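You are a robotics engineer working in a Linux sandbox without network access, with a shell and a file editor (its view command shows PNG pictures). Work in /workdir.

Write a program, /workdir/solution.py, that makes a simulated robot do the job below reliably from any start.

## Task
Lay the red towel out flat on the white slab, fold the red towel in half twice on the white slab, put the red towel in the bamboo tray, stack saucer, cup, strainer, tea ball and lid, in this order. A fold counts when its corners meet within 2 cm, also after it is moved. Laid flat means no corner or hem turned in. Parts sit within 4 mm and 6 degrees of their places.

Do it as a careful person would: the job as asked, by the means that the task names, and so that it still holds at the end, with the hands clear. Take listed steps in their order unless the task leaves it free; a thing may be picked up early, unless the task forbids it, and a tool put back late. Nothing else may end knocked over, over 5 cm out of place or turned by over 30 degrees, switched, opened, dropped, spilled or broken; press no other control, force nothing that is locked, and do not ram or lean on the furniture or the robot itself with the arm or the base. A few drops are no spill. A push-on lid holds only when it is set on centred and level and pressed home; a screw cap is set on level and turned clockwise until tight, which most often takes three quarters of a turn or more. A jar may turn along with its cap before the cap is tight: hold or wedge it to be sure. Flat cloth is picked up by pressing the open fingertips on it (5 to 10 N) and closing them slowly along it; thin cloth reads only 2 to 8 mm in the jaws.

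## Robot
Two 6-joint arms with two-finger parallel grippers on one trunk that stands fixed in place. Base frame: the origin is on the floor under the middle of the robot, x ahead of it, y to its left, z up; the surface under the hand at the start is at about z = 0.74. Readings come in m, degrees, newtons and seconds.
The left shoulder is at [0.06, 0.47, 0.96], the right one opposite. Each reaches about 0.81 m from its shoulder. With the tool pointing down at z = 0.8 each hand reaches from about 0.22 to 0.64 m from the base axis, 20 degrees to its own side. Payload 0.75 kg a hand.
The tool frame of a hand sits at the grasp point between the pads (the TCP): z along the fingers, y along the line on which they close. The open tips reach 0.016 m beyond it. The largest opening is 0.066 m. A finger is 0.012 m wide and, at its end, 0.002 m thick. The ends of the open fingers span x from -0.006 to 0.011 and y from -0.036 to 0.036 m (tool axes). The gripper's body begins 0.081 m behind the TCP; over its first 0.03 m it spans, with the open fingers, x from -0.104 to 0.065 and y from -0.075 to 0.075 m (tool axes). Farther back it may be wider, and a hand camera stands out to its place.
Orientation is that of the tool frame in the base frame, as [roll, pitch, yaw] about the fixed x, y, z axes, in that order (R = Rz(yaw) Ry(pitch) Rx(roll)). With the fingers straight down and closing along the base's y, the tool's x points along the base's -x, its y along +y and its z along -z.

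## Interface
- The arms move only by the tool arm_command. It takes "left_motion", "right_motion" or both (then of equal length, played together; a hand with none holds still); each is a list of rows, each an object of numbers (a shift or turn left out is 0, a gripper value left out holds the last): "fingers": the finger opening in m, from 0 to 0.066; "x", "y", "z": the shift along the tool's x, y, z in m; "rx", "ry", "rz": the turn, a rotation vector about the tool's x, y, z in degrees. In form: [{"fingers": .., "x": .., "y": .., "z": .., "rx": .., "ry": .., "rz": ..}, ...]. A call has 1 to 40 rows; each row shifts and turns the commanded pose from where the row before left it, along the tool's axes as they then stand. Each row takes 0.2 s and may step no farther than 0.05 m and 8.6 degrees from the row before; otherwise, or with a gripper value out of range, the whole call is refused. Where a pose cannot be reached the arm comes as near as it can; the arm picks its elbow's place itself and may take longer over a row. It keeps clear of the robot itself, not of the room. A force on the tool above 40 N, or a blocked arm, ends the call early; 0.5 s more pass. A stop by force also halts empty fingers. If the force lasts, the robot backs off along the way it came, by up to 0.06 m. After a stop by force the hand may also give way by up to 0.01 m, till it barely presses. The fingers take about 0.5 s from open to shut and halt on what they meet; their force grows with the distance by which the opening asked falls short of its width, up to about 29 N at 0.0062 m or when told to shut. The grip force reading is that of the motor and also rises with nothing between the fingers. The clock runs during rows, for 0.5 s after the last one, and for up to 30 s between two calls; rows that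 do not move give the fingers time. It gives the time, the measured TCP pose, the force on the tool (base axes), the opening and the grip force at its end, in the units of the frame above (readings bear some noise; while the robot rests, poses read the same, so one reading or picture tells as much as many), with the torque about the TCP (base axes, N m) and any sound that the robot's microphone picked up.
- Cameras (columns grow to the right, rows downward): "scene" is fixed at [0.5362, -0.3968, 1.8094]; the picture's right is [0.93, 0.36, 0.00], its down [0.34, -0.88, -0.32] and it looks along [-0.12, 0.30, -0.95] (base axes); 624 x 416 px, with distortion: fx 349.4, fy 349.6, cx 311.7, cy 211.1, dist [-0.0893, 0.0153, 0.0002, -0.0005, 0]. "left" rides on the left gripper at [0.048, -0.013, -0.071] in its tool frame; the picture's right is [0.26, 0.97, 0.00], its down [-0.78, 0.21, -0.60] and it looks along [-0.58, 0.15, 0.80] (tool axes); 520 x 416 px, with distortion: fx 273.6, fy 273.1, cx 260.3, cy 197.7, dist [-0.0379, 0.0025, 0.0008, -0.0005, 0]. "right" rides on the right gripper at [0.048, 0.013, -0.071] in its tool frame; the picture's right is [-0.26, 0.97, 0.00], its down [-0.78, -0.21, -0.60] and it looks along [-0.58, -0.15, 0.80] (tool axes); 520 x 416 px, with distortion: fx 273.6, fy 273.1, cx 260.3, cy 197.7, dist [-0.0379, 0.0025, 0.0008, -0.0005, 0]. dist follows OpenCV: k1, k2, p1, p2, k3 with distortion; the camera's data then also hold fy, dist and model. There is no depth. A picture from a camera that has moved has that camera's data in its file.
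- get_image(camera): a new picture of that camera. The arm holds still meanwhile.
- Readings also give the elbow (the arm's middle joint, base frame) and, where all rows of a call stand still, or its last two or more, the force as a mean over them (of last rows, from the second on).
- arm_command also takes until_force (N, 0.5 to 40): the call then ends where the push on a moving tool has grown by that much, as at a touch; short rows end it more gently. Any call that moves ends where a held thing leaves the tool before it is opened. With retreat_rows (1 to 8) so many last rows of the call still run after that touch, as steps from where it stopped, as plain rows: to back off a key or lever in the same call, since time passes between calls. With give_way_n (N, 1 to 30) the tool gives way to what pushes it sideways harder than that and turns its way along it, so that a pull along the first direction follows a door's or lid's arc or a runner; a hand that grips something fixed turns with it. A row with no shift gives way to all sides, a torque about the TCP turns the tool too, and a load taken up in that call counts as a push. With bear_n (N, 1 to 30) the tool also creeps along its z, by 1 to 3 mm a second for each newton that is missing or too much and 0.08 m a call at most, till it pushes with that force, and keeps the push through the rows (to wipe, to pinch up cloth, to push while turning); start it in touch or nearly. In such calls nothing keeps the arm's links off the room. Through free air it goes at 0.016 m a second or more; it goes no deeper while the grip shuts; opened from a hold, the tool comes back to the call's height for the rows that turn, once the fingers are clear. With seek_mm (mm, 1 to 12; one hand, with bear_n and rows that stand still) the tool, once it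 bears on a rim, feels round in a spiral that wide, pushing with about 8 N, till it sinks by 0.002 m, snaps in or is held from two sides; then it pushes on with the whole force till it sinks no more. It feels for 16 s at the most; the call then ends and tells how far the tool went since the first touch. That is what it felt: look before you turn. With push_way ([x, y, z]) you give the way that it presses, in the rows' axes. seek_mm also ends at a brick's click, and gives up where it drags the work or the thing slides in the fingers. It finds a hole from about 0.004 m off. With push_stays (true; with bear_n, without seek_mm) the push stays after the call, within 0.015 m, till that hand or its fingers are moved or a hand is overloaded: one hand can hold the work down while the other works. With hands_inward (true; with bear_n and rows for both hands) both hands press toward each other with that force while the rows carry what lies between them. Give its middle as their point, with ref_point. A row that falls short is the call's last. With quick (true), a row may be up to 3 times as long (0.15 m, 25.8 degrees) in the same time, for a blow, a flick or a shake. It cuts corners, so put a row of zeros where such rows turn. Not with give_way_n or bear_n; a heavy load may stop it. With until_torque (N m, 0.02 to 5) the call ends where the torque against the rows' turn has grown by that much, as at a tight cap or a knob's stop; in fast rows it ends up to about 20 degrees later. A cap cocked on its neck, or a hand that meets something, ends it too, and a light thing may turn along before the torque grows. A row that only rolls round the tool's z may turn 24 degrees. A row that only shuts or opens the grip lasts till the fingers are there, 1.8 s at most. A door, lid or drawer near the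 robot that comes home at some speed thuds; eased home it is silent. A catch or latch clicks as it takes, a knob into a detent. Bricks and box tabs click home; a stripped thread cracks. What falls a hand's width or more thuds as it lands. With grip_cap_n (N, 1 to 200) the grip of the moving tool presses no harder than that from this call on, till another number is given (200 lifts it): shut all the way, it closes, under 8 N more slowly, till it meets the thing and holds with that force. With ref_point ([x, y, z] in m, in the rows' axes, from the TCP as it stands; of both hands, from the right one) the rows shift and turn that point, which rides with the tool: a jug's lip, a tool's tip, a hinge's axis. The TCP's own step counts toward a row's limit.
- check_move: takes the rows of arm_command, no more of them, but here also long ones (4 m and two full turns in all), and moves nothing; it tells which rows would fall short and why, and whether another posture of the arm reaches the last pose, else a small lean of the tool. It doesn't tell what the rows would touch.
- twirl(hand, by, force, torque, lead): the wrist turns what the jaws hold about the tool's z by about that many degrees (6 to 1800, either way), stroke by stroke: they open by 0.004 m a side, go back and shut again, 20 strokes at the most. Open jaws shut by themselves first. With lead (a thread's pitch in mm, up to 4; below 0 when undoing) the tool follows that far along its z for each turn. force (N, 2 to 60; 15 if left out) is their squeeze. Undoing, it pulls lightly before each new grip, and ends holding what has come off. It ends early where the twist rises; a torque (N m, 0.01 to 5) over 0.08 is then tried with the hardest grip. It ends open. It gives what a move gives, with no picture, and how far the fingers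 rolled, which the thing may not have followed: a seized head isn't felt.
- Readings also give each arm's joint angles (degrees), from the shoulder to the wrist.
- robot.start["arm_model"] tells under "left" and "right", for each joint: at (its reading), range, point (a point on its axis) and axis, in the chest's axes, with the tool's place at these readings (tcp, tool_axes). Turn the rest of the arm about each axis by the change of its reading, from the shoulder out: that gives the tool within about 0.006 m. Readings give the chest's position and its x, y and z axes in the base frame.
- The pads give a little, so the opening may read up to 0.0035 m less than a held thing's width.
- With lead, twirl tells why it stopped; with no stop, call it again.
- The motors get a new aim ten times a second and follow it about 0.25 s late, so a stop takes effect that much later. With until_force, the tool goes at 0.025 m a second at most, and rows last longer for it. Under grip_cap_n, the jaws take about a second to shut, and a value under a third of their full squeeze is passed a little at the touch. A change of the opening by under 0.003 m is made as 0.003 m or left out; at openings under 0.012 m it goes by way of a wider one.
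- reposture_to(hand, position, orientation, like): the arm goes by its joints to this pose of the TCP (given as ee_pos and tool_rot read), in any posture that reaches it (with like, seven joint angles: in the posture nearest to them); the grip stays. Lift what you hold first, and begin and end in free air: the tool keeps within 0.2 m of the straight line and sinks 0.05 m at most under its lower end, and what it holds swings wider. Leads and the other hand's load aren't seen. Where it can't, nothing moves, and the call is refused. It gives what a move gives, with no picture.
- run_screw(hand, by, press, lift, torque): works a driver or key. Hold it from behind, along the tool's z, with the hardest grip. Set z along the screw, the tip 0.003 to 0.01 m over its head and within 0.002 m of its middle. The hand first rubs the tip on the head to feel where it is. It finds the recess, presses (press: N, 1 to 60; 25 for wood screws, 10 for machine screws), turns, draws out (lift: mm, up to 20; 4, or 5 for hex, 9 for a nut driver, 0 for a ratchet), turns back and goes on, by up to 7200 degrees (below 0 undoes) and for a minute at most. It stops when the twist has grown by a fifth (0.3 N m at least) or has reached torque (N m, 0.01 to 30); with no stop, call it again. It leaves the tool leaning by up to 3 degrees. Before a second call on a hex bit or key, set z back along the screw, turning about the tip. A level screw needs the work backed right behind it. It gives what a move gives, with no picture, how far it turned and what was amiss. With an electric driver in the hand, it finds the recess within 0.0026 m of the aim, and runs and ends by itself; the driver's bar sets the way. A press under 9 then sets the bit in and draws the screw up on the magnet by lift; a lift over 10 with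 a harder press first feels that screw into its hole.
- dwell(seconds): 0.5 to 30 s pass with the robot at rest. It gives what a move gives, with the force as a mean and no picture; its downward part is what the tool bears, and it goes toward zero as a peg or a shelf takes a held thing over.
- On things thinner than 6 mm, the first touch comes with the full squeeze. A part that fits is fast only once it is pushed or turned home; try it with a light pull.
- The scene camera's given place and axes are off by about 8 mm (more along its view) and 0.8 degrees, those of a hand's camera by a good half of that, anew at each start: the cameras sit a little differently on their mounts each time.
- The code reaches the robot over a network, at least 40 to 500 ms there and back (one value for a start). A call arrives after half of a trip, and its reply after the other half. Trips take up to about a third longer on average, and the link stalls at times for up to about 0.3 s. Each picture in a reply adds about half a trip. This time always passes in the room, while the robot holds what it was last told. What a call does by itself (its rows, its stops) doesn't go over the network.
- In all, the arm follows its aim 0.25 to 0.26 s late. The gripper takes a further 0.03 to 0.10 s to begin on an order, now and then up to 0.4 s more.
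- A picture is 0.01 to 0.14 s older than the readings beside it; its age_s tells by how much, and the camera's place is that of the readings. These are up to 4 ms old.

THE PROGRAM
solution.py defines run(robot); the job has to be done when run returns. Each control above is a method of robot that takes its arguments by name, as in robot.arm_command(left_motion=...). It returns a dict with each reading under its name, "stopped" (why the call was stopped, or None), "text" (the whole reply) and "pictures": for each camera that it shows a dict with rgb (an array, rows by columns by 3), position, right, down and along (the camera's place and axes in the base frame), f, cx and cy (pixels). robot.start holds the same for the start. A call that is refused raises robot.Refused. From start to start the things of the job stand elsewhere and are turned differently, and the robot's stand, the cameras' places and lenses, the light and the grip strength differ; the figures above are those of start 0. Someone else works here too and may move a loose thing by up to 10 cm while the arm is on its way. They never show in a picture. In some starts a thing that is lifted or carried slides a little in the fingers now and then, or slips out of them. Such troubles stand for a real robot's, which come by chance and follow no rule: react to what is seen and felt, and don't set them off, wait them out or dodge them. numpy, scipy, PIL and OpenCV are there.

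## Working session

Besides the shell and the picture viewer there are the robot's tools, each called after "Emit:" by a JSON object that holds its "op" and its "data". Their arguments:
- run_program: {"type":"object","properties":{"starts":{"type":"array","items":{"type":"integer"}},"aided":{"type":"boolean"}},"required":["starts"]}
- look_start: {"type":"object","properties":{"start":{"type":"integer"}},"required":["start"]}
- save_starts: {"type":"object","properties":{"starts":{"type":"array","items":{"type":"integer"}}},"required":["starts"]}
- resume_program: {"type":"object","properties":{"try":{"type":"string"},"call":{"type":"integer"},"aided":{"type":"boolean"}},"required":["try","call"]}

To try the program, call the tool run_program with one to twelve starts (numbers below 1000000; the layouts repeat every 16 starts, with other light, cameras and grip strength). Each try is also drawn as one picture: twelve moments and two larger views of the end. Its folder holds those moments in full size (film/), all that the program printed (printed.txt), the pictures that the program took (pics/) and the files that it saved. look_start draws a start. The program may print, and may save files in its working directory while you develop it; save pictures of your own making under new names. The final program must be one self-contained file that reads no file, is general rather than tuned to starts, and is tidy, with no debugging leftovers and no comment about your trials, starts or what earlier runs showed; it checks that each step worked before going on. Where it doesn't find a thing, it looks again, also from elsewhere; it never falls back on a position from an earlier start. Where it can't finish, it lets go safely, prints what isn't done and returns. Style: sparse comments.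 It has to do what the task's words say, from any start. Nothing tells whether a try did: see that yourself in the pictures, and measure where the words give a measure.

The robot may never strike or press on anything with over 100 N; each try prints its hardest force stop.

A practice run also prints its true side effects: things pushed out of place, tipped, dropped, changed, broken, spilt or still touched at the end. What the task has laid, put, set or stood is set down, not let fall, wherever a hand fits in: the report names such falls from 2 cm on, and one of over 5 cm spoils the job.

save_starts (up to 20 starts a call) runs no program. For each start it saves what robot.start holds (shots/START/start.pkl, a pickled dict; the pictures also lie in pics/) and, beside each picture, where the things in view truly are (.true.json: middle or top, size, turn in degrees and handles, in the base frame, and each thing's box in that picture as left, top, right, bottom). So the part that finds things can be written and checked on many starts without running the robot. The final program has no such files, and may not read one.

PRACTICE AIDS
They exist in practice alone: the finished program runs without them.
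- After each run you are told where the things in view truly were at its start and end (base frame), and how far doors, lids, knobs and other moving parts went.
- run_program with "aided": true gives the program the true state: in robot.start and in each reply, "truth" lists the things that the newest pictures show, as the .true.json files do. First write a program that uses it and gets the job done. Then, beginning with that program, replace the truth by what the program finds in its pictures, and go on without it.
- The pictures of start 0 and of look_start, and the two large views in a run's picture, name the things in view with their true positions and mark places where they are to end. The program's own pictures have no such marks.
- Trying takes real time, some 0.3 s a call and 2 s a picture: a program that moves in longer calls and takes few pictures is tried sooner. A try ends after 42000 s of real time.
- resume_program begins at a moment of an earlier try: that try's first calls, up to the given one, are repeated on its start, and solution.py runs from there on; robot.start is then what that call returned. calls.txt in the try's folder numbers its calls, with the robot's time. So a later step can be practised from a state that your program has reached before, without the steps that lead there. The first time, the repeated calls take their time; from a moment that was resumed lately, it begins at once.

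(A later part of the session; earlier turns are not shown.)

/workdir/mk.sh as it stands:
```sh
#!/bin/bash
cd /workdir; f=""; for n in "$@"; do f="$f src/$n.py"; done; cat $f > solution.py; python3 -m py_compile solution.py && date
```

```bash
cd /workdir && cat src/ridge.py src/fold.py src/tray.py
```

```text
# ---------------------------------------------------------------- lifting the towel by a line

ROLL = 36.0
PRESS = 4.5


class Ridge:
    """A line of the towel across the heading yaw, which each hand pinches up at its place to the left of the middle."""

    def __init__(self, rig, middle, yaw, places, lean=0.0):
        self.rig, self.middle, self.yaw, self.places = rig, at(middle, rig.table), yaw, places
        self.tools = {}
        for h, left in places.items():
            inward = -np.copysign(90, left - 0.001)
            tilt = h.tilt_for(self.middle + left * direction(yaw + 90), yaw + inward, lean)
            self.tools[h] = tool(inward, 20 if tilt is None else tilt)

    def poses(self, ahead, height, roll=0.0):
        """The jaws stand across the line, and the fingers point back by roll."""
        poses = {}
        for h, left in self.places.items():
            p = self.middle + ahead * direction(self.yaw) + left * direction(self.yaw + 90) + height * UP
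            poses[h] = p, h.ease(p, about_z(np.radians(self.yaw)) @ about_y(np.radians(roll)) @ self.tools[h], 2)
        return poses

    def move(self, path, **options):
        """Along a path of (way ahead, height, roll, gap). Cloth that shifts in the jaws may stop a call."""
        for _ in range(4):
            if self.rig.go({h: [(*self.poses(*point[:3])[h], point[3]) for point in path] for h in self.places}, **options):
                break
            path = path[min(np.argmin([abs(point[3] - h.gap) for point in path]) for h in self.places):]

    def lead(self, path, step=0.014, **options):
        draw(self.rig, [self.poses(*point) for point in path], step=step, **options)

    def pinch(self, gap, floor, drift=False):
        """Gathers the cloth that lies in this gap."""
        hands = list(self.places)
        self.move([(0, height, 0, gap) for height in (0.07, 0.025)])
        self.move([(0, floor + 0.01, 0, gap)], step=0.006)
        self.rig.settle(hands, 0.0015, height=0.005)
        self.move([(0, floor, 0, gap)], step=0.005, free=False)
        for h in hands: print('   down', h.name, ((h.tip - h.goal[0]) @ about_z(np.radians(self.yaw)) * 1000).round(1), 'tilt %.0f' % np.degrees(np.arccos(-h.pose[1][2, 2]))) #D
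        if drift:
            gap = self.drift(gap, floor)
        self.move([(0, floor, 0, w) for w in (gap, *np.arange(gap, 0.016, -0.0053), 0.014)], press=PRESS)
        for h in hands * drift: self.rig.look(h, 'half shut') #D
        self.move([(0, floor, 0, 0)] * 2, press=2)
        print('   shut', [(h.gap, h.grip) for h in hands]) #D
        squeeze(self.rig, hands)
        self.show('pinched', []); print('   grip', [h.grip for h in hands]) #D

    def drift(self, gap, floor):
        """Begins to close the jaws while the cloth slides sideways: the table then can't hold a lower layer back. Gives the gap left."""
        goals, start, aside = {h: [] for h in self.places}, self.middle, direction(self.yaw - 90)
        for way, closed in ((0, 0), (0.004, 0), (0.01, 0.003), (0.016, 0.006), (0.022, 0.01), (0.027, 0.015), (0.03, 0.02)):
            self.middle = start + way * aside
            for h, pose in self.poses(0, floor).items():
                goals[h].append((*pose, gap - closed))
        self.rig.go(goals, press=PRESS, slant=0.2 * aside)
        return max(h.gap for h in self.places)

    def spread(self, gap, floor):
        """Undoes a pinch."""
        self.move([(0, floor, 0, w) for w in np.linspace(0.014, gap, 7)], press=PRESS)
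        self.move([(0, height, 0, gap) for height in (0.025, 0.07)], step=0.012)

    def take(self, floor=0.001):
        """Pinches up a single layer and draws it taut."""
        for _ in range(3):
            self.pinch(0.047, floor)
            if all(0.0007 < h.gap < 0.0052 for h in self.places):
                return self.tighten(0.006)
            self.spread(0.047, floor)
        raise Slip

    def tighten(self, by):
        self.places = {h: left - by * h.side for h, left in self.places.items()}

    def hang(self, length, roll=0.0):
        """Lifts the ridge backward, which drags the front half clear of the table without curling it."""
        self.lead([(-back * length, up * length, back * roll) for back, up in ((0.06, 0.2), (0.27, 0.5), (0.54, 0.75), (0.77, 0.9), (0.85, 1.15))])

    def lay(self, end, yaw, length, rolls):
        """Lays the hanging cloth down, so fast at first that it streams behind and lands with its hems trailing."""
        self.middle, self.yaw = at(end, self.rig.table), yaw
        back, height = -0.125 - 0.9 * length, 0.012 + 1.12 * length
        swing = [(back + 0.12, height - 0.058, rolls[1]), (back + 0.215, 0.84 * length - 0.063, rolls[2])]
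        self.lead([(back, height + rise, rolls[0]) for rise in (0.01, 0)], 0.02, rest=3)
        self.show('hang', []); t = self.rig.last['clock'] #D
        self.lead(swing, 0.15, turn=25, quick=True)
        print('   flung %.1f' % (self.rig.last['clock'] - t)); self.show('touch', []) #D
        self.lead(np.linspace(swing[1], [0, 0.006, rolls[3]], 4)[1:], 0.016)

    def steer(self, end, yaw, heights, roll):
        """Draws the ridge along the table to end, turning it to this heading on the way."""
        path = []
        for self.middle, self.yaw, height in zip(*(np.linspace(a, b, len(heights) + 1)[1:] for a, b in ((self.middle, end), (self.yaw, yaw))), heights):
            path.append(self.poses(0, height, roll))
        draw(self.rig, path, step=0.012, turn=4, free=False)

    def release(self):
        self.move([astride(out, 0.006 + rise, gap) for gap, out, rise in
                   ((0.012, 0, 0), (0.03, 0, 0), (0.03, 0.018, 0.002), (0.03, 0.036, 0.01), (0.03, 0.042, 0.06))], step=0.01, free=False)

    def show(self, tag, hands=True): #D
        layers(self.rig, tag, self.middle, self.yaw) #D
        for h in (self.places if hands is True else hands): self.rig.look(h, tag) #D


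def across(rig, left, right):
    """The ridge between these points of the short edges."""
    middle, yaw, width = edge_between(left, right)
    return Ridge(rig, middle, yaw + 180, {h: (0.027 - width / 2) * h.side for h in rig.hands})


def astride(ahead, height, gap):
    """The rolled jaws with their lower fingertip there."""
    return ahead - np.cos(np.radians(ROLL)) * gap / 2, height + np.sin(np.radians(ROLL)) * gap / 2, ROLL, gap


# ---------------------------------------------------------------- folding

ASLANT = -50.0      # heading of the strip for the second fold
TOWARD = -95.0      # heading in which the packet is drawn into the tray


def folded(rig, size, yaw, spare=0.0, floor=0.0):
    """The towel as it lies, if it has this size all along its sides."""
    sheet = Sheet(stand_back(rig, floor + 0.005), size, yaw)
    good = np.abs(sheet.excess - 0.005).max() < 0.0075 + spare + rig.leeway
    print('CHECK', good, (sheet.excess * 1000).round().astype(int).tolist()); t = layers(rig, 'FOLD', sheet.middle, sheet.yaw, False) #D
    if size[0] < 0.2: fold_views(rig, sheet, floor) #D
    if not good:
        raise Slip
    return sheet


def first_fold(rig, corners):
    """Pinches the towel up at the middles of its short edges and lays it down toward the robot. Gives the strip and the pleat's thickness."""
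    ridge = across(rig, corners[:2].mean(0), corners[2:].mean(0))
    layers(rig, 'flat', ridge.middle, ridge.yaw) #D
    ridge.take()
    pleat = min(rig.left.gap, rig.right.gap, 0.0024)
    ridge.hang(0.125, 30)
    ridge.lay([0.355, ridge.middle[1]], 180.0, 0.12, (45, 30, 25, ROLL))
    ridge.release()
    return folded(rig, STRIP, 0.0), pleat


def second_fold(rig, strip, pleat):
    """Turns the strip till both hands can pinch it up across its middle, and lays it down with the fold left standing."""
    centre = at([near_hem(rig) + 0.165, -0.097], rig.table)
    for _ in range(3):
        if abs(strip.yaw - ASLANT) > 4 or dist(strip.middle, centre) > 0.02:
            strip = turn_strip(rig, strip, centre, ASLANT)
    layers(rig, 'spun', strip.middle, strip.yaw - 90, False) #D
    ridge = Ridge(rig, strip.middle, strip.yaw - 90, {h: (0.024 - SHORT / 4) * h.side for h in rig.hands}, 34)
    ridge.pinch(0.045, 0.005, drift=True)
    if rig.right.gap < 1.3 * pleat or max(rig.left.gap, rig.right.gap) > 0.006 or not holds(rig.left):
        ridge.spread(0.045, 0.005)
        raise Slip
    ridge.tighten(0.003)
    ridge.tools = {h: tool(90 * h.side, 36) for h in rig.hands}
    ridge.lead([(0, 0.035, 0)])
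    ridge.show('raised', [rig.right]) #D
    ridge.hang(0.178, 28)
    ridge.lay([0.33, min(-0.01, rig.border - 0.19)], -175.0, 0.188, (50, 31, 18, 0))
    ridge.show('laid', []) #D
    ridge.steer(at([0.405, -0.125], rig.table), -114.0, [0.007] * 4, 0)
    ridge.show('steered', []) #D
    ridge.move([(gap / 2, 0.007, 0, gap) for gap in (0.012, 0.03, 0.05)] + [(0.025, 0.08, 0, 0.05)], step=0.012, free=False)
    ridge.show('freed', [rig.right]) #D
    folded(rig, PACKET, ridge.yaw, 0.006)
    return ridge


def stow(rig, ridge):
    """Takes the packet by its raised fold and draws it into the tray over the near rim."""
    centre, yaw = find_tray(rig)
    ridge = Ridge(rig, ridge.middle - 0.006 * direction(ridge.yaw), ridge.yaw, {rig.right: 0.0})
    path = [astride(0.8 * gap, 0.004, gap) for gap in np.linspace(0.04, 0.012, 5)]
    for _ in range(3):
        ridge.move([astride(0.04, height, 0.04) for height in (0.07, 0.015)])
        rig.settle([rig.right], 0.002)
        ridge.move([astride(0.04, 0.004, 0.04)], step=0.005, free=False)
        ridge.show('before') #D
        ridge.move(path, step=0.006, free=False)
        ridge.move([astride(0.002, 0.006, 0)] * 2, free=False)
        ridge.show('shut'); print('   grip', rig.right.grip) #D
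        if holds(rig.right):
            break
        ridge.middle = ridge.middle - 0.006 * direction(ridge.yaw)
    squeeze(rig, [rig.right])
    ridge.steer(centre - 0.2 * direction(yaw), yaw, (0.02, 0.035, 0.05, 0.05), ROLL)
    ridge.show('entry') #D
    ridge.middle = centre
    ridge.lead([(-0.04, 0.05, ROLL), (0.02, 0.04, ROLL), (0.08, 0.014, ROLL)])
    ridge.show('down') #D
    ridge.middle = centre + 0.08 * direction(yaw) + 0.008 * UP
    ridge.release()
    folded(rig, PACKET, yaw, 0.001, 0.006)


# ---------------------------------------------------------------- the tray

TRAY, WALL = (0.26, 0.2), 0.007


def find_box(top, mask, size):
    """Centre and heading of the rectangle of this size that mask fills best, and how well (1 at most)."""
    n = len(mask)
    inner = tuple(int(round(s / top.step)) | 1 for s in size[::-1])
    outer = tuple(s + 2 * int(0.012 / top.step) for s in inner)
    best = (-1.0, None, 0.0)
    for steps in (np.arange(-88.0, 90, 4), np.arange(-3, 3.1, 0.5)):
        for yaw in best[2] + steps:
            M = cv2.getRotationMatrix2D((n / 2, n / 2), -yaw, 1)
            level = cv2.warpAffine(mask.astype(np.float32), M, (n, n))
            a, b = (cv2.boxFilter(level, -1, k, normalize=False, borderType=cv2.BORDER_CONSTANT) for k in (inner, outer))
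            score = a / np.prod(inner) - 0.5 * (b - a) / (np.prod(outer) - np.prod(inner))
            if score.max() > best[0]:
                spot = np.argwhere(score > score.max() - 0.005).mean(0)
                best = (score.max(), top.places(cv2.invertAffineTransform(M) @ [spot[1], spot[0], 1]), yaw)
    return best[1], wrap(best[2] + 30, 180) - 30, best[0]


def tray_in(view, around):
    top = Top(view, around + 0.018 * UP, 0.4, 0.003)
    wood = top.seen & bamboo(cv2.GaussianBlur(top.rgb, (0, 0), 1))
    filled = ndimage.binary_fill_holes(top.shaped(wood | top.cloth, cv2.MORPH_CLOSE, 0.012))
    filled &= ndimage.distance_transform_edt(~top.shaped(wood, cv2.MORPH_OPEN, 0.009)) * top.step < 0.09
    centre, yaw, fit = find_box(top, np.where(top.seen, filled * (1 - 0.3 * top.cloth), 0.4), TRAY)
    print('   tray', centre, yaw, round(fit, 2)) #D
    return (at(centre, around[2]), yaw) if fit > 0.55 else None


def find_tray(rig):
    """Centre of the tray and heading of its long side."""
    h, beside = rig.right, rig.slab - [0, 0.38, 0]
    rough = tray_in(rig.look(), beside)
    spots = [rough[0] if rough else beside, beside + [0.1, -0.12, 0], beside + [0, 0.15, 0]]
    for _ in range(6):
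        spot = spots.pop(0)
        rig.go({h: (*carry(h, spot + [-0.08, 0, 0.33], 0, 0), OPEN)}, rest=1)
        found = tray_in(rig.look(h), spot)
        if found and dist(found[0], spot) < 0.04:
            return found
        spots = [found[0]] + spots if found else spots + [spot]
    raise Trouble('the tray was not found')


def slide_tray(rig, goal, within):
    """Draws the tray by the middle of its right rim to goal (centre, heading)."""
    h = rig.right
    for _ in range(5):
        now = find_tray(rig)
        if dist(now[0], goal[0]) < within and abs(now[1] - goal[1]) < 6:
            return
        stages = [[a + share * (b - a) for a, b in zip(now, goal)] for share in np.linspace(0, 1, 5)]
        (p, R), *path = [(c - (TRAY[1] - WALL) / 2 * direction(yaw + 90) + 0.011 * UP, tool(yaw)) for c, yaw in stages]
        rig.go({h: [(p + 0.1 * UP, R, 0.036), (p + 0.03 * UP,)]})
        rig.settle([h], 0.003)
        rig.go({h: (p,)}, step=0.012, free=False)
        rig.fingers([h], 0)
        if 0.003 < h.gap < 0.012:
            rig.tray_home = rig.tray_home or now
            rig.go({h: [(p + 0.002 * UP, R) for p, R in path]}, step=0.02, turn=4, free=False)
        rig.fingers([h], 0.024)
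        rig.go({h: (h.goal[0] + 0.1 * UP,)})
    raise Trouble('the tray could not be moved')


def aside(rig):
    """The tray's place while the towel is worked on."""
    return np.array([max(rig.slab[0] - 0.1, 0.36), min(-0.52, rig.slab[1] - 0.48), rig.table]), TOWARD
```

```bash
cd /workdir && cat src/flat.py
```

```text
# ---------------------------------------------------------------- laying the towel flat

DIAGONAL = float(np.hypot(LONG, SHORT))
BLUNT = np.array([113.0, 120, 120, 113])


def lane(rig):
    """Where the middle between the hands keeps clear of the tea things."""
    return min(rig.slab[1] - 0.02, rig.border - 0.25, 0.02)


def near_hem(rig):
    return max(rig.slab[0] - 0.195, 0.275)


def end_of(rig, top, way):
    """The cloth's farthest point that way with room for a hand, and the way into the cloth from there."""
    cloth = top.points
    free = cloth[has_room(rig, cloth)]
    if not len(free):
        raise Slip
    point = free[np.argmax(free @ way)]
    return point, unit(cloth[np.linalg.norm(cloth - point, axis=1) < 0.045].mean(0) - point)


def straddling(rig, h, p, inward):
    """A pose with the fingertips level, on both sides of the line from p inward as nearly as the arm can."""
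    p = at(p, rig.table)
    off = wrap(heading(inward) - h.bearing(p), 180)
    for share in np.linspace(1, 0, 10):
        yaw = h.bearing(p) + share * off
        tilt = h.tilt_for(p, yaw)
        if tilt is not None and abs(tilt) <= (20 if share else 46):
            return p, tool(yaw, tilt)
    raise Slip


def take_open_corner(rig, top):
    """Grips a corner that lies open to view. Gives the hand, or None."""
    def handy(c, h):
        return has_room(rig, c.point) and dist(c.point + BITE * c.inward, h.shoulder) < 0.69

    for guess in [c for c in find_corners(top) if handy(c, nearer_hand(rig, c.point))][:3]:
        h = nearer_hand(rig, guess.point)
        park(rig, [other(rig, h)])
        for c in find_corners(hover(rig, {h: guess.point + BITE * guess.inward})[h]):
            if c.flaw < 1.2 and handy(c, h):
                if pinch(rig, {h: straddling(rig, h, c.point + (BITE + c.ear / 2) * c.inward, c.inward)}):
                    return h
                let_go(rig, [h])
                break


def take_end(rig, h, guess, way):
    """Grips the cloth at its farthest point that way."""
    for bite in (BITE, BITE + 0.01, BITE + 0.02):
        for _ in range(4):
            point, inward = end_of(rig, hover(rig, {h: guess})[h], way)
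            guess, moved = point, dist(point, guess)
            if moved < 0.03:
                break
        print('   end', point[:2], from_corner(rig, point)) #D
        if pinch(rig, {h: straddling(rig, h, point + bite * inward, inward)}):
            return
        let_go(rig, [h])
    raise Slip


def take_near_end(rig, top):
    way = unit([-1.0, -0.2, 0])
    point = end_of(rig, top, way)[0]
    h = nearer_hand(rig, point)
    park(rig, [other(rig, h)])
    take_end(rig, h, point, way)
    return h


def take_top_layer(rig, top):
    """A pinch in the middle of folded cloth takes its top layer alone."""
    middle = top.points[ndimage.distance_transform_edt(top.cloth)[top.cloth].argmax()]
    h, floor = nearer_hand(rig, middle), 0.006 * (rig.slab[1] - middle[1] > 0.33)
    for force in (2.0, 4.0, 6.0):
        if pinch(rig, {h: carry(h, at(middle, rig.table + floor + 0.003))}, force):
            return h
        let_go(rig, [h])
    raise Slip


def hang_length(rig, h):
    """How far the towel hangs down from this hand, as the other hand sees it."""
    watcher = other(rig, h)
    rig.go({watcher: carry(watcher, [0.36, 0.4 * watcher.side, rig.table + 0.24], 35, -100 * watcher.side)})
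    view, drops = rig.look(watcher), np.arange(0.1, 0.5, 0.003)
    pixels = view.pixels(h.tip - drops[:, None, None] * UP + np.arange(-0.12, 0.12, 0.003)[:, None] * direction(0))
    red = (redness(sample(view.rgb.astype(np.float32), pixels) / view.white) > 0.25) & view.within(pixels)
    patches, count = ndimage.label(ndimage.binary_dilation(ndimage.binary_opening(red), iterations=3))
    return drops[(patches == 1 + np.bincount(patches.ravel())[1:].argmax()).any(1)].max() if count else 0.3


def trail(rig, h):
    """Lets the towel hang out from the hand, and draws its tail out on the table. Gives its length, the tail's likely place and its way."""
    near = np.array([nearest_x(rig) + 0.02, min(-0.14 * h.side, rig.border - 0.06), rig.table])
    far = at([near[0] + 0.235, min(near[1] + 0.3 * h.side, rig.border - 0.08)], rig.table)
    draw(rig, [{h: carry(h, p, tilt)} for p, tilt in ((at(h.tip, max(h.tip[2], rig.table + 0.15)), 15),
                                                      (at((h.tip + near) / 2, rig.table + 0.47), 35), (near + 0.49 * UP, 45))])
    length = np.clip(hang_length(rig, h) + 0.02, 0.22, DIAGONAL - BITE)
    print('  hangs %.3f' % length, lowest(rig, h)) #D
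    draw(rig, [{h: carry(h, near + share * (far - near) + (length - sunk) * UP, tilt)} for share, sunk, tilt in
               ((0, -0.02, 45), (0.32, 0.025, 40), (0.74, 0.1, 35), (1, 0.18, 30))], step=0.02)
    return length, near + np.interp(length, (0.22, 0.35), (0.55, 0.37)) * (far - near), unit(near - far)


def abreast(rig, x, height, width, tilt):
    return {h: carry(h, [x, lane(rig) + h.side * width / 2, rig.table + height], tilt, -50 * h.side) for h in rig.hands}


def stretch(rig, height, least, most, by_way_of=()):
    """Draws the towel taut between the hands. Gives their distance."""
    x = nearest_x(rig) + 0.275
    raised = {h: carry(h, at(h.tip, max(h.tip[2], rig.table + 0.14)), 10) for h in rig.hands}
    draw(rig, [raised] + [abreast(rig, x - back, height + rise, least, tilt) for back, rise, tilt in (*by_way_of, (0, 0, 35))], step=0.025)
    for width in np.arange(least + 0.02, most + 0.001, 0.02):
        draw(rig, [abreast(rig, x, height, width, 35)], step=0.006, free=False)
        if width - dist(rig.left.tip, rig.right.tip) > 0.014:
            break
    print('  taut %.3f' % dist(rig.left.tip, rig.right.tip), held_corners(rig)) #D
    return dist(rig.left.tip, rig.right.tip)


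def swing_down(rig, x, height, width):
    """Swings the towel that hangs from this height onto the table so that it trails, and draws it toward the robot up to x."""
    draw(rig, [abreast(rig, x + 0.24, height + rise, width, 35) for rise in (0.015, 0)], rest=4)
    draw(rig, [abreast(rig, x + ahead, height - drop, width, tilt) for ahead, drop, tilt in
               ((0.31, -0.003, 35), (0.375, -0.006, 35), (0.26, 0.055, 30), (0.165, 0.145, 20), (0.115, 0.2, 15))], step=0.15, turn=20, quick=True)
    draw(rig, [abreast(rig, x + ahead, low, width + 0.004, tilt) for ahead, low, tilt in ((0.05, 0.04, 10), (0, 0.013, 3))], step=0.018)


def take_diagonal(rig, h):
    """Hung up by any point, the towel has a corner lowest. The hands take that in turn till they hold a diagonal, and lay it down."""
    for turn in range(6):
        length, tail, way = trail(rig, h)
        if length < 0.32:
            put_down_at = carry(h, at(h.tip, rig.table + 0.03))
            draw(rig, [{h: put_down_at}])
            let_go(rig, [h])
            tail = end_of(rig, stand_back(rig), way)[0]
            h = nearer_hand(rig, tail - [0, 0.08 * h.side, 0])
            take_end(rig, h, tail, way)
            continue
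        take_end(rig, other(rig, h), tail, way)
        width = stretch(rig, 0.27, 0.34 if length > 0.4 else 0.26, 0.44, ((0.19, -0.06, 20), (0.25, 0.03, 25)))
        draw(rig, [abreast(rig, nearest_x(rig) + ahead, height, width - 0.01, tilt) for ahead, height, tilt in
                   ((0.315, 0.23, 35), (0.235, 0.16, 30), (0.075, 0.05, 10), (0.015, 0.015, 0))], step=0.02)
        if width > DIAGONAL - 0.06 - 0.012 * turn:
            return
        let_go(rig, [h])
        park(rig, [h])
        h = other(rig, h)
    raise Slip


def peak_way(h):
    return unit([1.0, 0.6 * h.side, 0])


def take_long_edge(rig):
    """Laid down by its diagonal the towel has two peaks. The stripes tell the upper one, which the hand on its side takes."""
    top = overview(rig)
    middle = at((rig.left.tip + rig.right.tip) / 2, top.origin[2])
    grain = top.grain(middle + np.mgrid[0.05:0.125:0.002, -0.045:0.045:0.002, 0:1].reshape(3, -1).T)[0]
    peaks = {h: end_of(rig, top, peak_way(h))[0] for h in rig.hands}
    h = min(peaks, key=lambda h: abs(wrap(grain - heading(peaks[h] - other(rig, h).tip), 90)))
    let_go(rig, [h])
    take_end(rig, h, peaks[h], peak_way(h))


def lay_out(rig):
    swing_down(rig, near_hem(rig) + 0.025, 0.297, stretch(rig, 0.33, 0.28, 0.38) - 0.011)
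    let_go(rig, rig.hands)


def sweep(rig, h, origin, yaw, pin, path, gap):
    """One hand holds the towel down at pin while this one's fingertips graze it along the same threads.

    Places are (way from origin toward yaw, way to this hand's side, height)."""
    holder = other(rig, h)

    def pose(hand, place, lift=0.0):
        p = at(origin + place[0] * direction(yaw) + place[1] * direction(yaw + 90 * h.side), rig.table + place[2] + lift)
        p[:2] = max(p[0], 0.272), min(p[1], rig.border - 0.035)
        if hand is holder:
            return p, hand.lean(p, 0.3 * hand.bearing(p) - 63 * hand.side, 30), gap if pin[0] == 0 else 0.036
        along_hem = path[0][0] == path[1][0]
        R = tool(yaw - 90 * h.side, np.interp(place[1], (0.04, 0.19), (25, -10))) if along_hem else tool(yaw + 25 * h.side)
        return p, h.ease(p, R, 2), gap

    rig.go({holder: pose(holder, pin, 0.08), h: pose(h, path[0], 0.08)})
    rig.go({holder: pose(holder, pin), h: pose(h, path[0], 0.012)}, step=0.014, free=False)
    rig.go({holder: pose(holder, pin)}, rest=1, press=9)
    rig.go({h: [pose(h, place) for place in path]}, step=0.012, free=False)
    print('  swept', h.name, len(path), ((holder.tip - pose(holder, pin)[0]) * 1000).round(1), ((h.tip - h.goal[0]) * 1000).round(1)) #D
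    rig.go({holder: pose(holder, pin, 0.08), h: pose(h, path[-1], 0.08)})


def sweep_out(rig, sheet, k, height):
    """Sweeps along the long hem over corner k, out over the left (4) or right side (5), or out over the near hem (6)."""
    print('  HEM', k) #D
    if k < 4:
        side = 3 if k in (0, 3) else 1
        (middle, way), inside, end = sheet.lines[side], 0.026 * (2 - side), LONG / 2 + max(sheet.lack[side], 0) / 2 + 0.01
        if side == 1:
            middle, way = sheet.lines[3][0] - sheet.depth * direction(heading(sheet.lines[3][1]) - 90), sheet.lines[3][1]
        sweep(rig, rig.hands[k // 2], middle, heading(way) - 90, (inside, -0.13, 0), [(inside, 0.02 * side, height), (inside, end, height)], 0.036)
    elif k < 6:
        sweep(rig, rig.hands[k - 4], sheet.middle, sheet.yaw, (0, -0.12, 0), [(0, 0.06, height), (0, LONG / 2 + sheet.waist[1] / 2, height)], OPEN)
    else:
        (middle, way), start = sheet.lines[3], min(2 * (SHORT - sheet.depth) + 0.028, 0.09)
        sweep(rig, other(rig, nearer_hand(rig, middle)), middle, heading(way) - 90, (-0.026, -0.012, 0), [(start - SHORT, 0, height), (0.005 - SHORT, 0, height)], 0.06)


def inward_at(points, k):
    return unit(unit(points[k - 1] - points[k]) + unit(points[k - 3] - points[k]))


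def close_corners(rig, guesses, pairs=((0, 3), (1, 2))):
    """Where the corners lie as seen from close by, and their angles: a curled or tucked one is blunt."""
    points, angles = guesses.copy(), np.full(4, 180.0)
    for pair in pairs:
        tops = hover(rig, {h: guesses[k] + 0.015 * inward_at(guesses, k) for h, k in zip(rig.hands, pair)})
        for h, k in zip(rig.hands, pair):
            for line in sorted(tops[h].outlines(), key=len)[-1:]:
                end = int(np.argmin(line @ inward_at(guesses, k) + (np.linalg.norm(line - guesses[k], axis=1) > 0.045)))
                meeting = Corner(tops[h], line, end).point
                points[k] = meeting if dist(meeting, line[end]) < 0.02 else line[end]
                angles[k] = ndimage.minimum_filter1d(angles_of(line, 24), 11, mode='wrap')[end]
    t = truth(rig, reply=rig.seen); c = t and mine(rig, t['own_corners']) #D
    print('   angles', angles.round().tolist(), t and [((d - p) * 1000).round().astype(int).tolist() for p in points for d in [min(c, key=lambda d: dist(d, p))]]) #D
    return points, angles


def iron(rig, points, pair):
    """Strokes two corners flat with the outer fingertips, and bends them back against their curl."""
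    def poses(*path):
        goals = {}
        for h, k in zip(rig.hands, pair):
            inward = inward_at(points, k)
            R = h.ease(points[k], tool(heading(inward) + 90 * h.side))
            goals[h] = [(at(points[k] + (inside + gap / 2) * inward, rig.table + height), R, gap) for inside, height, gap in path]
        return goals

    rig.go(poses((0.04, 0.06, 0.05), (0.04, 0.012, 0.05)))
    rig.settle(rig.hands)
    rig.go(poses((0.024, 0.006, 0.05), (0.012, 0.003, 0.05), (0.005, 0.001, 0.05)), step=0.006, free=False)
    print('   iron', [((h.tip - h.goal[0]) * 1000).round(1) for h in rig.hands]) #D
    rig.go(poses((0.005, 0, 0.05), (0.005, 0, 0.05), (0.015, 0, 0.04)), press=2.5)
    rig.go(poses((0.015, 0.05, 0.04)), step=0.015)


def unskew(rig, points, skew):
    """Draws the towel out along its shorter diagonal, which is 2 * skew short of the one from the far left corner."""
    ends = dict(zip(rig.hands, (1, 3) if skew > 0 else (0, 2)))

    def poses(out, height):
        spots = {h: points[k] + 0.032 * inward_at(points, k) + out * unit(points[k] - points[k - 2]) for h, k in ends.items()}
        return {h: (*carry(h, at(p, rig.table + height)), 0.012) for h, p in spots.items()}

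    for height, step in ((0.06, 0.03), (0.012, 0.03), (0, 0.005)):
        rig.go(poses(0, height), step=step, free=height > 0)
    rig.go(poses(0, 0), rest=1, press=3)
    before = dist(rig.left.tip, rig.right.tip)
    for out in abs(skew) / 2 + np.arange(0.001, 0.012, 0.0012):
        rig.go(poses(out, 0), step=0.002, rest=1, press=3)
        if dist(rig.left.tip, rig.right.tip) - before > abs(skew) + 0.002:
            break
    print('   drawn %.1f of %.1f' % ((dist(rig.left.tip, rig.right.tip) - before) * 1000, out * 2000)); rig.look(None, 'drawn'); skew_now(rig, 'held', None) #D
    rig.go({h: (h.tip + 0.06 * UP,) for h in rig.hands}, step=0.015)


def square_up(rig, sheet):
    """Slides the towel to where both hands can work on it. Gives it as it lies then."""
    middle, yaw, _ = edge_between(*sheet.corners[[0, 3]])
    goal = at([near_hem(rig) + SHORT, lane(rig)], middle[2])
    if abs(yaw) > 11:
        slide(rig, (middle, yaw), (goal, 0.0), {h: (-0.11, 0.13 * h.side) for h in rig.hands})
        return Sheet(stand_back(rig))
    return pull(rig, sheet, goal - middle) if dist(middle, goal) > 0.035 else sheet


def onto_slab(rig, sheet):
    if abs(sheet.yaw) > 11 or abs(sheet.middle[0] - near_hem(rig) - SHORT / 2) > 0.035:
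        sheet = square_up(rig, sheet)
    for _ in range(2):
        spots = (sheet.corners - rig.slab) @ about_z(rig.slab_yaw)
        room = at(np.array(SLAB) / 2 - 0.004, 1)
        shift = np.maximum(-room - spots.min(0), 0) + np.minimum(room - spots.max(0), 0)
        shift[1] = min(shift[1], rig.border - 0.015 - sheet.corners[:, 1].max())
        if np.linalg.norm(shift) > 0.007:
            sheet = pull(rig, sheet, shift)
    return sheet


def lies_open(points, angles):
    short = np.tile([SHORT, LONG], 2) - np.linalg.norm(points - np.roll(points, -1, 0), axis=1)
    print('   short', (short * 1000).round()) #D
    return np.all(angles <= BLUNT) and short.max() < 0.013


def touch_up(rig, sheet):
    """Irons the corners of a towel that lies nearly flat, and draws it square. Gives the corners and their angles."""
    points, angles = close_corners(rig, sheet.corners)
    if np.all(angles <= BLUNT + [0, 18, 18, 0]):
        iron(rig, points, (1, 2))
        points, angles = close_corners(rig, points, ((1, 2), (0, 3)))
    if lies_open(points, angles):
        iron(rig, points, (0, 3))
        for pulls_left in (2, 1, 0):
            points, angles = close_corners(rig, points)
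            skew = (dist(points[0], points[2]) - dist(points[1], points[3])) / 2
            skew_now(rig, 'shear', skew) #D
            if abs(skew) < 0.0035 or not pulls_left:
                break
            unskew(rig, points, skew)
    return points, angles


def smooth(rig):
    """Sweeps out the worst corner or side, ever closer to the table, for as long as that helps. Gives the flat towel's corners, or None."""
    before, vain, patience, last = np.full(7, np.inf), np.zeros(7, int), [1, 2, 2, 1, 1, 1, 2], None
    for steps_left in range(9, -1, -1):
        sheet = Sheet(stand_back(rig))
        if sheet.share < (0.58 if last is None else 0.68) or abs(sheet.lack[3]) > 0.1:
            break
        sheet = onto_slab(rig, sheet) if sheet.share > 0.955 else square_up(rig, sheet)
        flaws = np.maximum(sheet.lack, 0) + 0.5 * sheet.dents
        faults = np.r_[flaws + np.roll(flaws, 1) + 0.001 * np.maximum(sheet.angles - 105, 0), [2 * sheet.waist[1]] * 2, 8 * (SHORT - 0.006 - sheet.depth)]
        if sheet.share > 0.955 and sheet.lack.max() < 0.025 and sheet.dents.max() < 0.022 and max(sheet.waist) < 0.013:
            points, angles = touch_up(rig, sheet)
            if lies_open(points, angles):
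                overview(rig) #D
                return points
            if any(angles[k] > BLUNT[k] and vain[k] + (k == last) >= patience[k] for k in range(4)):
                break
            faults[:4] += 0.06 * (angles > BLUNT)
        if last is not None:
            vain[last] += faults[last] > 0.8 * before[last]
        worth = faults * [0.7, 1, 1, 0.7, 1, 1, 1] * (vain < patience) * 0.7 ** vain
        last, before = int(worth.argmax()), faults
        if worth[last] < 0.45 * faults.max() or vain.sum() > 3 or not steps_left:
            break
        sweep_out(rig, sheet, last, 0.0008 if vain[last] else 0.002)


def turn_over(rig, sheet, floor=0.001):
    """Lays the towel out anew by its far hem. Folds and pleats fall out, and what was tucked under comes to lie on top."""
    points = close_corners(rig, sheet.corners, [(0, 3)])[0]
    ridge = across(rig, *(points[k] + 0.034 * unit(points[j] - points[k]) for k, j in ((0, 1), (3, 2))))
    print('TURN') #D
    ridge.take(floor)
    ridge.lead([(0, 0.04, 0), (-0.03, 0.15, 20), (-0.06, 0.25, 40)], 0.022)
    ridge.lay([0.348, lane(rig)], 180.0, 0.23, (52, 31, 20, ROLL))
    ridge.release()


def strip_in(top):
    """The towel, if it lies folded once."""
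    box = box_of(top)
    side = max(box[1] - box[0], box[2] - box[1], key=np.linalg.norm)
    strip = Sheet(top, STRIP, wrap(heading(side) + 115, 180) - 25)
    return strip if 0.85 < strip.share < 1.2 and np.abs(strip.lack).max() < 0.045 else None


def flatten(rig, folded):
    top = stand_back(rig)
    strip = folded and strip_in(top)
    if strip:
        if abs(strip.yaw) > 15:
            strip = turn_strip(rig, strip, at([near_hem(rig) + 0.15, lane(rig)], rig.table), 0.0)
        turn_over(rig, strip, 0.004)
    elif Sheet(top).share < 0.9 or not folded:
        take_diagonal(rig, take_top_layer(rig, top) if folded else take_open_corner(rig, top) or take_near_end(rig, top))
        take_long_edge(rig)
        lay_out(rig)
    for turns_left in range(3, -1, -1):
        corners = smooth(rig)
        if corners is not None:
            return corners
        sheet = Sheet(stand_back(rig))
        if sheet.share < 0.66 or abs(sheet.lack[3]) > 0.07 or not turns_left:
            raise Slip
        turn_over(rig, square_up(rig, sheet))
```

```bash
cd /workdir
./mk.sh base cam calib cloth dev towel ridge flat tray fold parts tea main e62 && cat tl.py | head -60
```

```text
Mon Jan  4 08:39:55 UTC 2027
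import sys,glob,re
for pat in sys.argv[1:]:
  for f in sorted(glob.glob(f'runs/{pat}*/mine.txt')):
    s=f[5:8]+'s'+f[14:-9]+':'; first=False
    for l in open(f):
        w=l.split()
        if not w: continue
        if w[0]=='hangs': s+=' h'+w[1][2:4]
        elif w[0]=='taut': s+=' T'+w[1][2:4]+'('+','.join(a+':'+b for a,b in re.findall(r'T c(\d) (\d+)',l))+')'; first=True
        elif w[0]=='sheet' and first: s+=' ='+w[1][:4]; first=False
        elif w[0]=='HEM': s+=' s'+w[1]
        elif w[0]=='iron': s+=' i'
        elif w[0]=='shear': s+=' sh'+w[1]
        elif w[0]=='TURN': s+=' TURN'; first=True
        elif w[0]=='FLAT': s+=' FLAT@%d'%float(w[-1])
        elif w[0]=='CHECK': s+=' '+w[1][0]
        elif w[0]=='FOLD':
            m=re.search(r'cross (\d+) (\d+) all (\d+)',l); s+=m and (m[3] if int(m[3])<300 else m[1]+'/'+m[2]) or ''
        elif w[0]=='FAILED': s+=' X:%s@%d\n      '%(re.findall(r"'(\w+) \d+'",l)[-1],float(w[-1]))
    print(s.rstrip())
```

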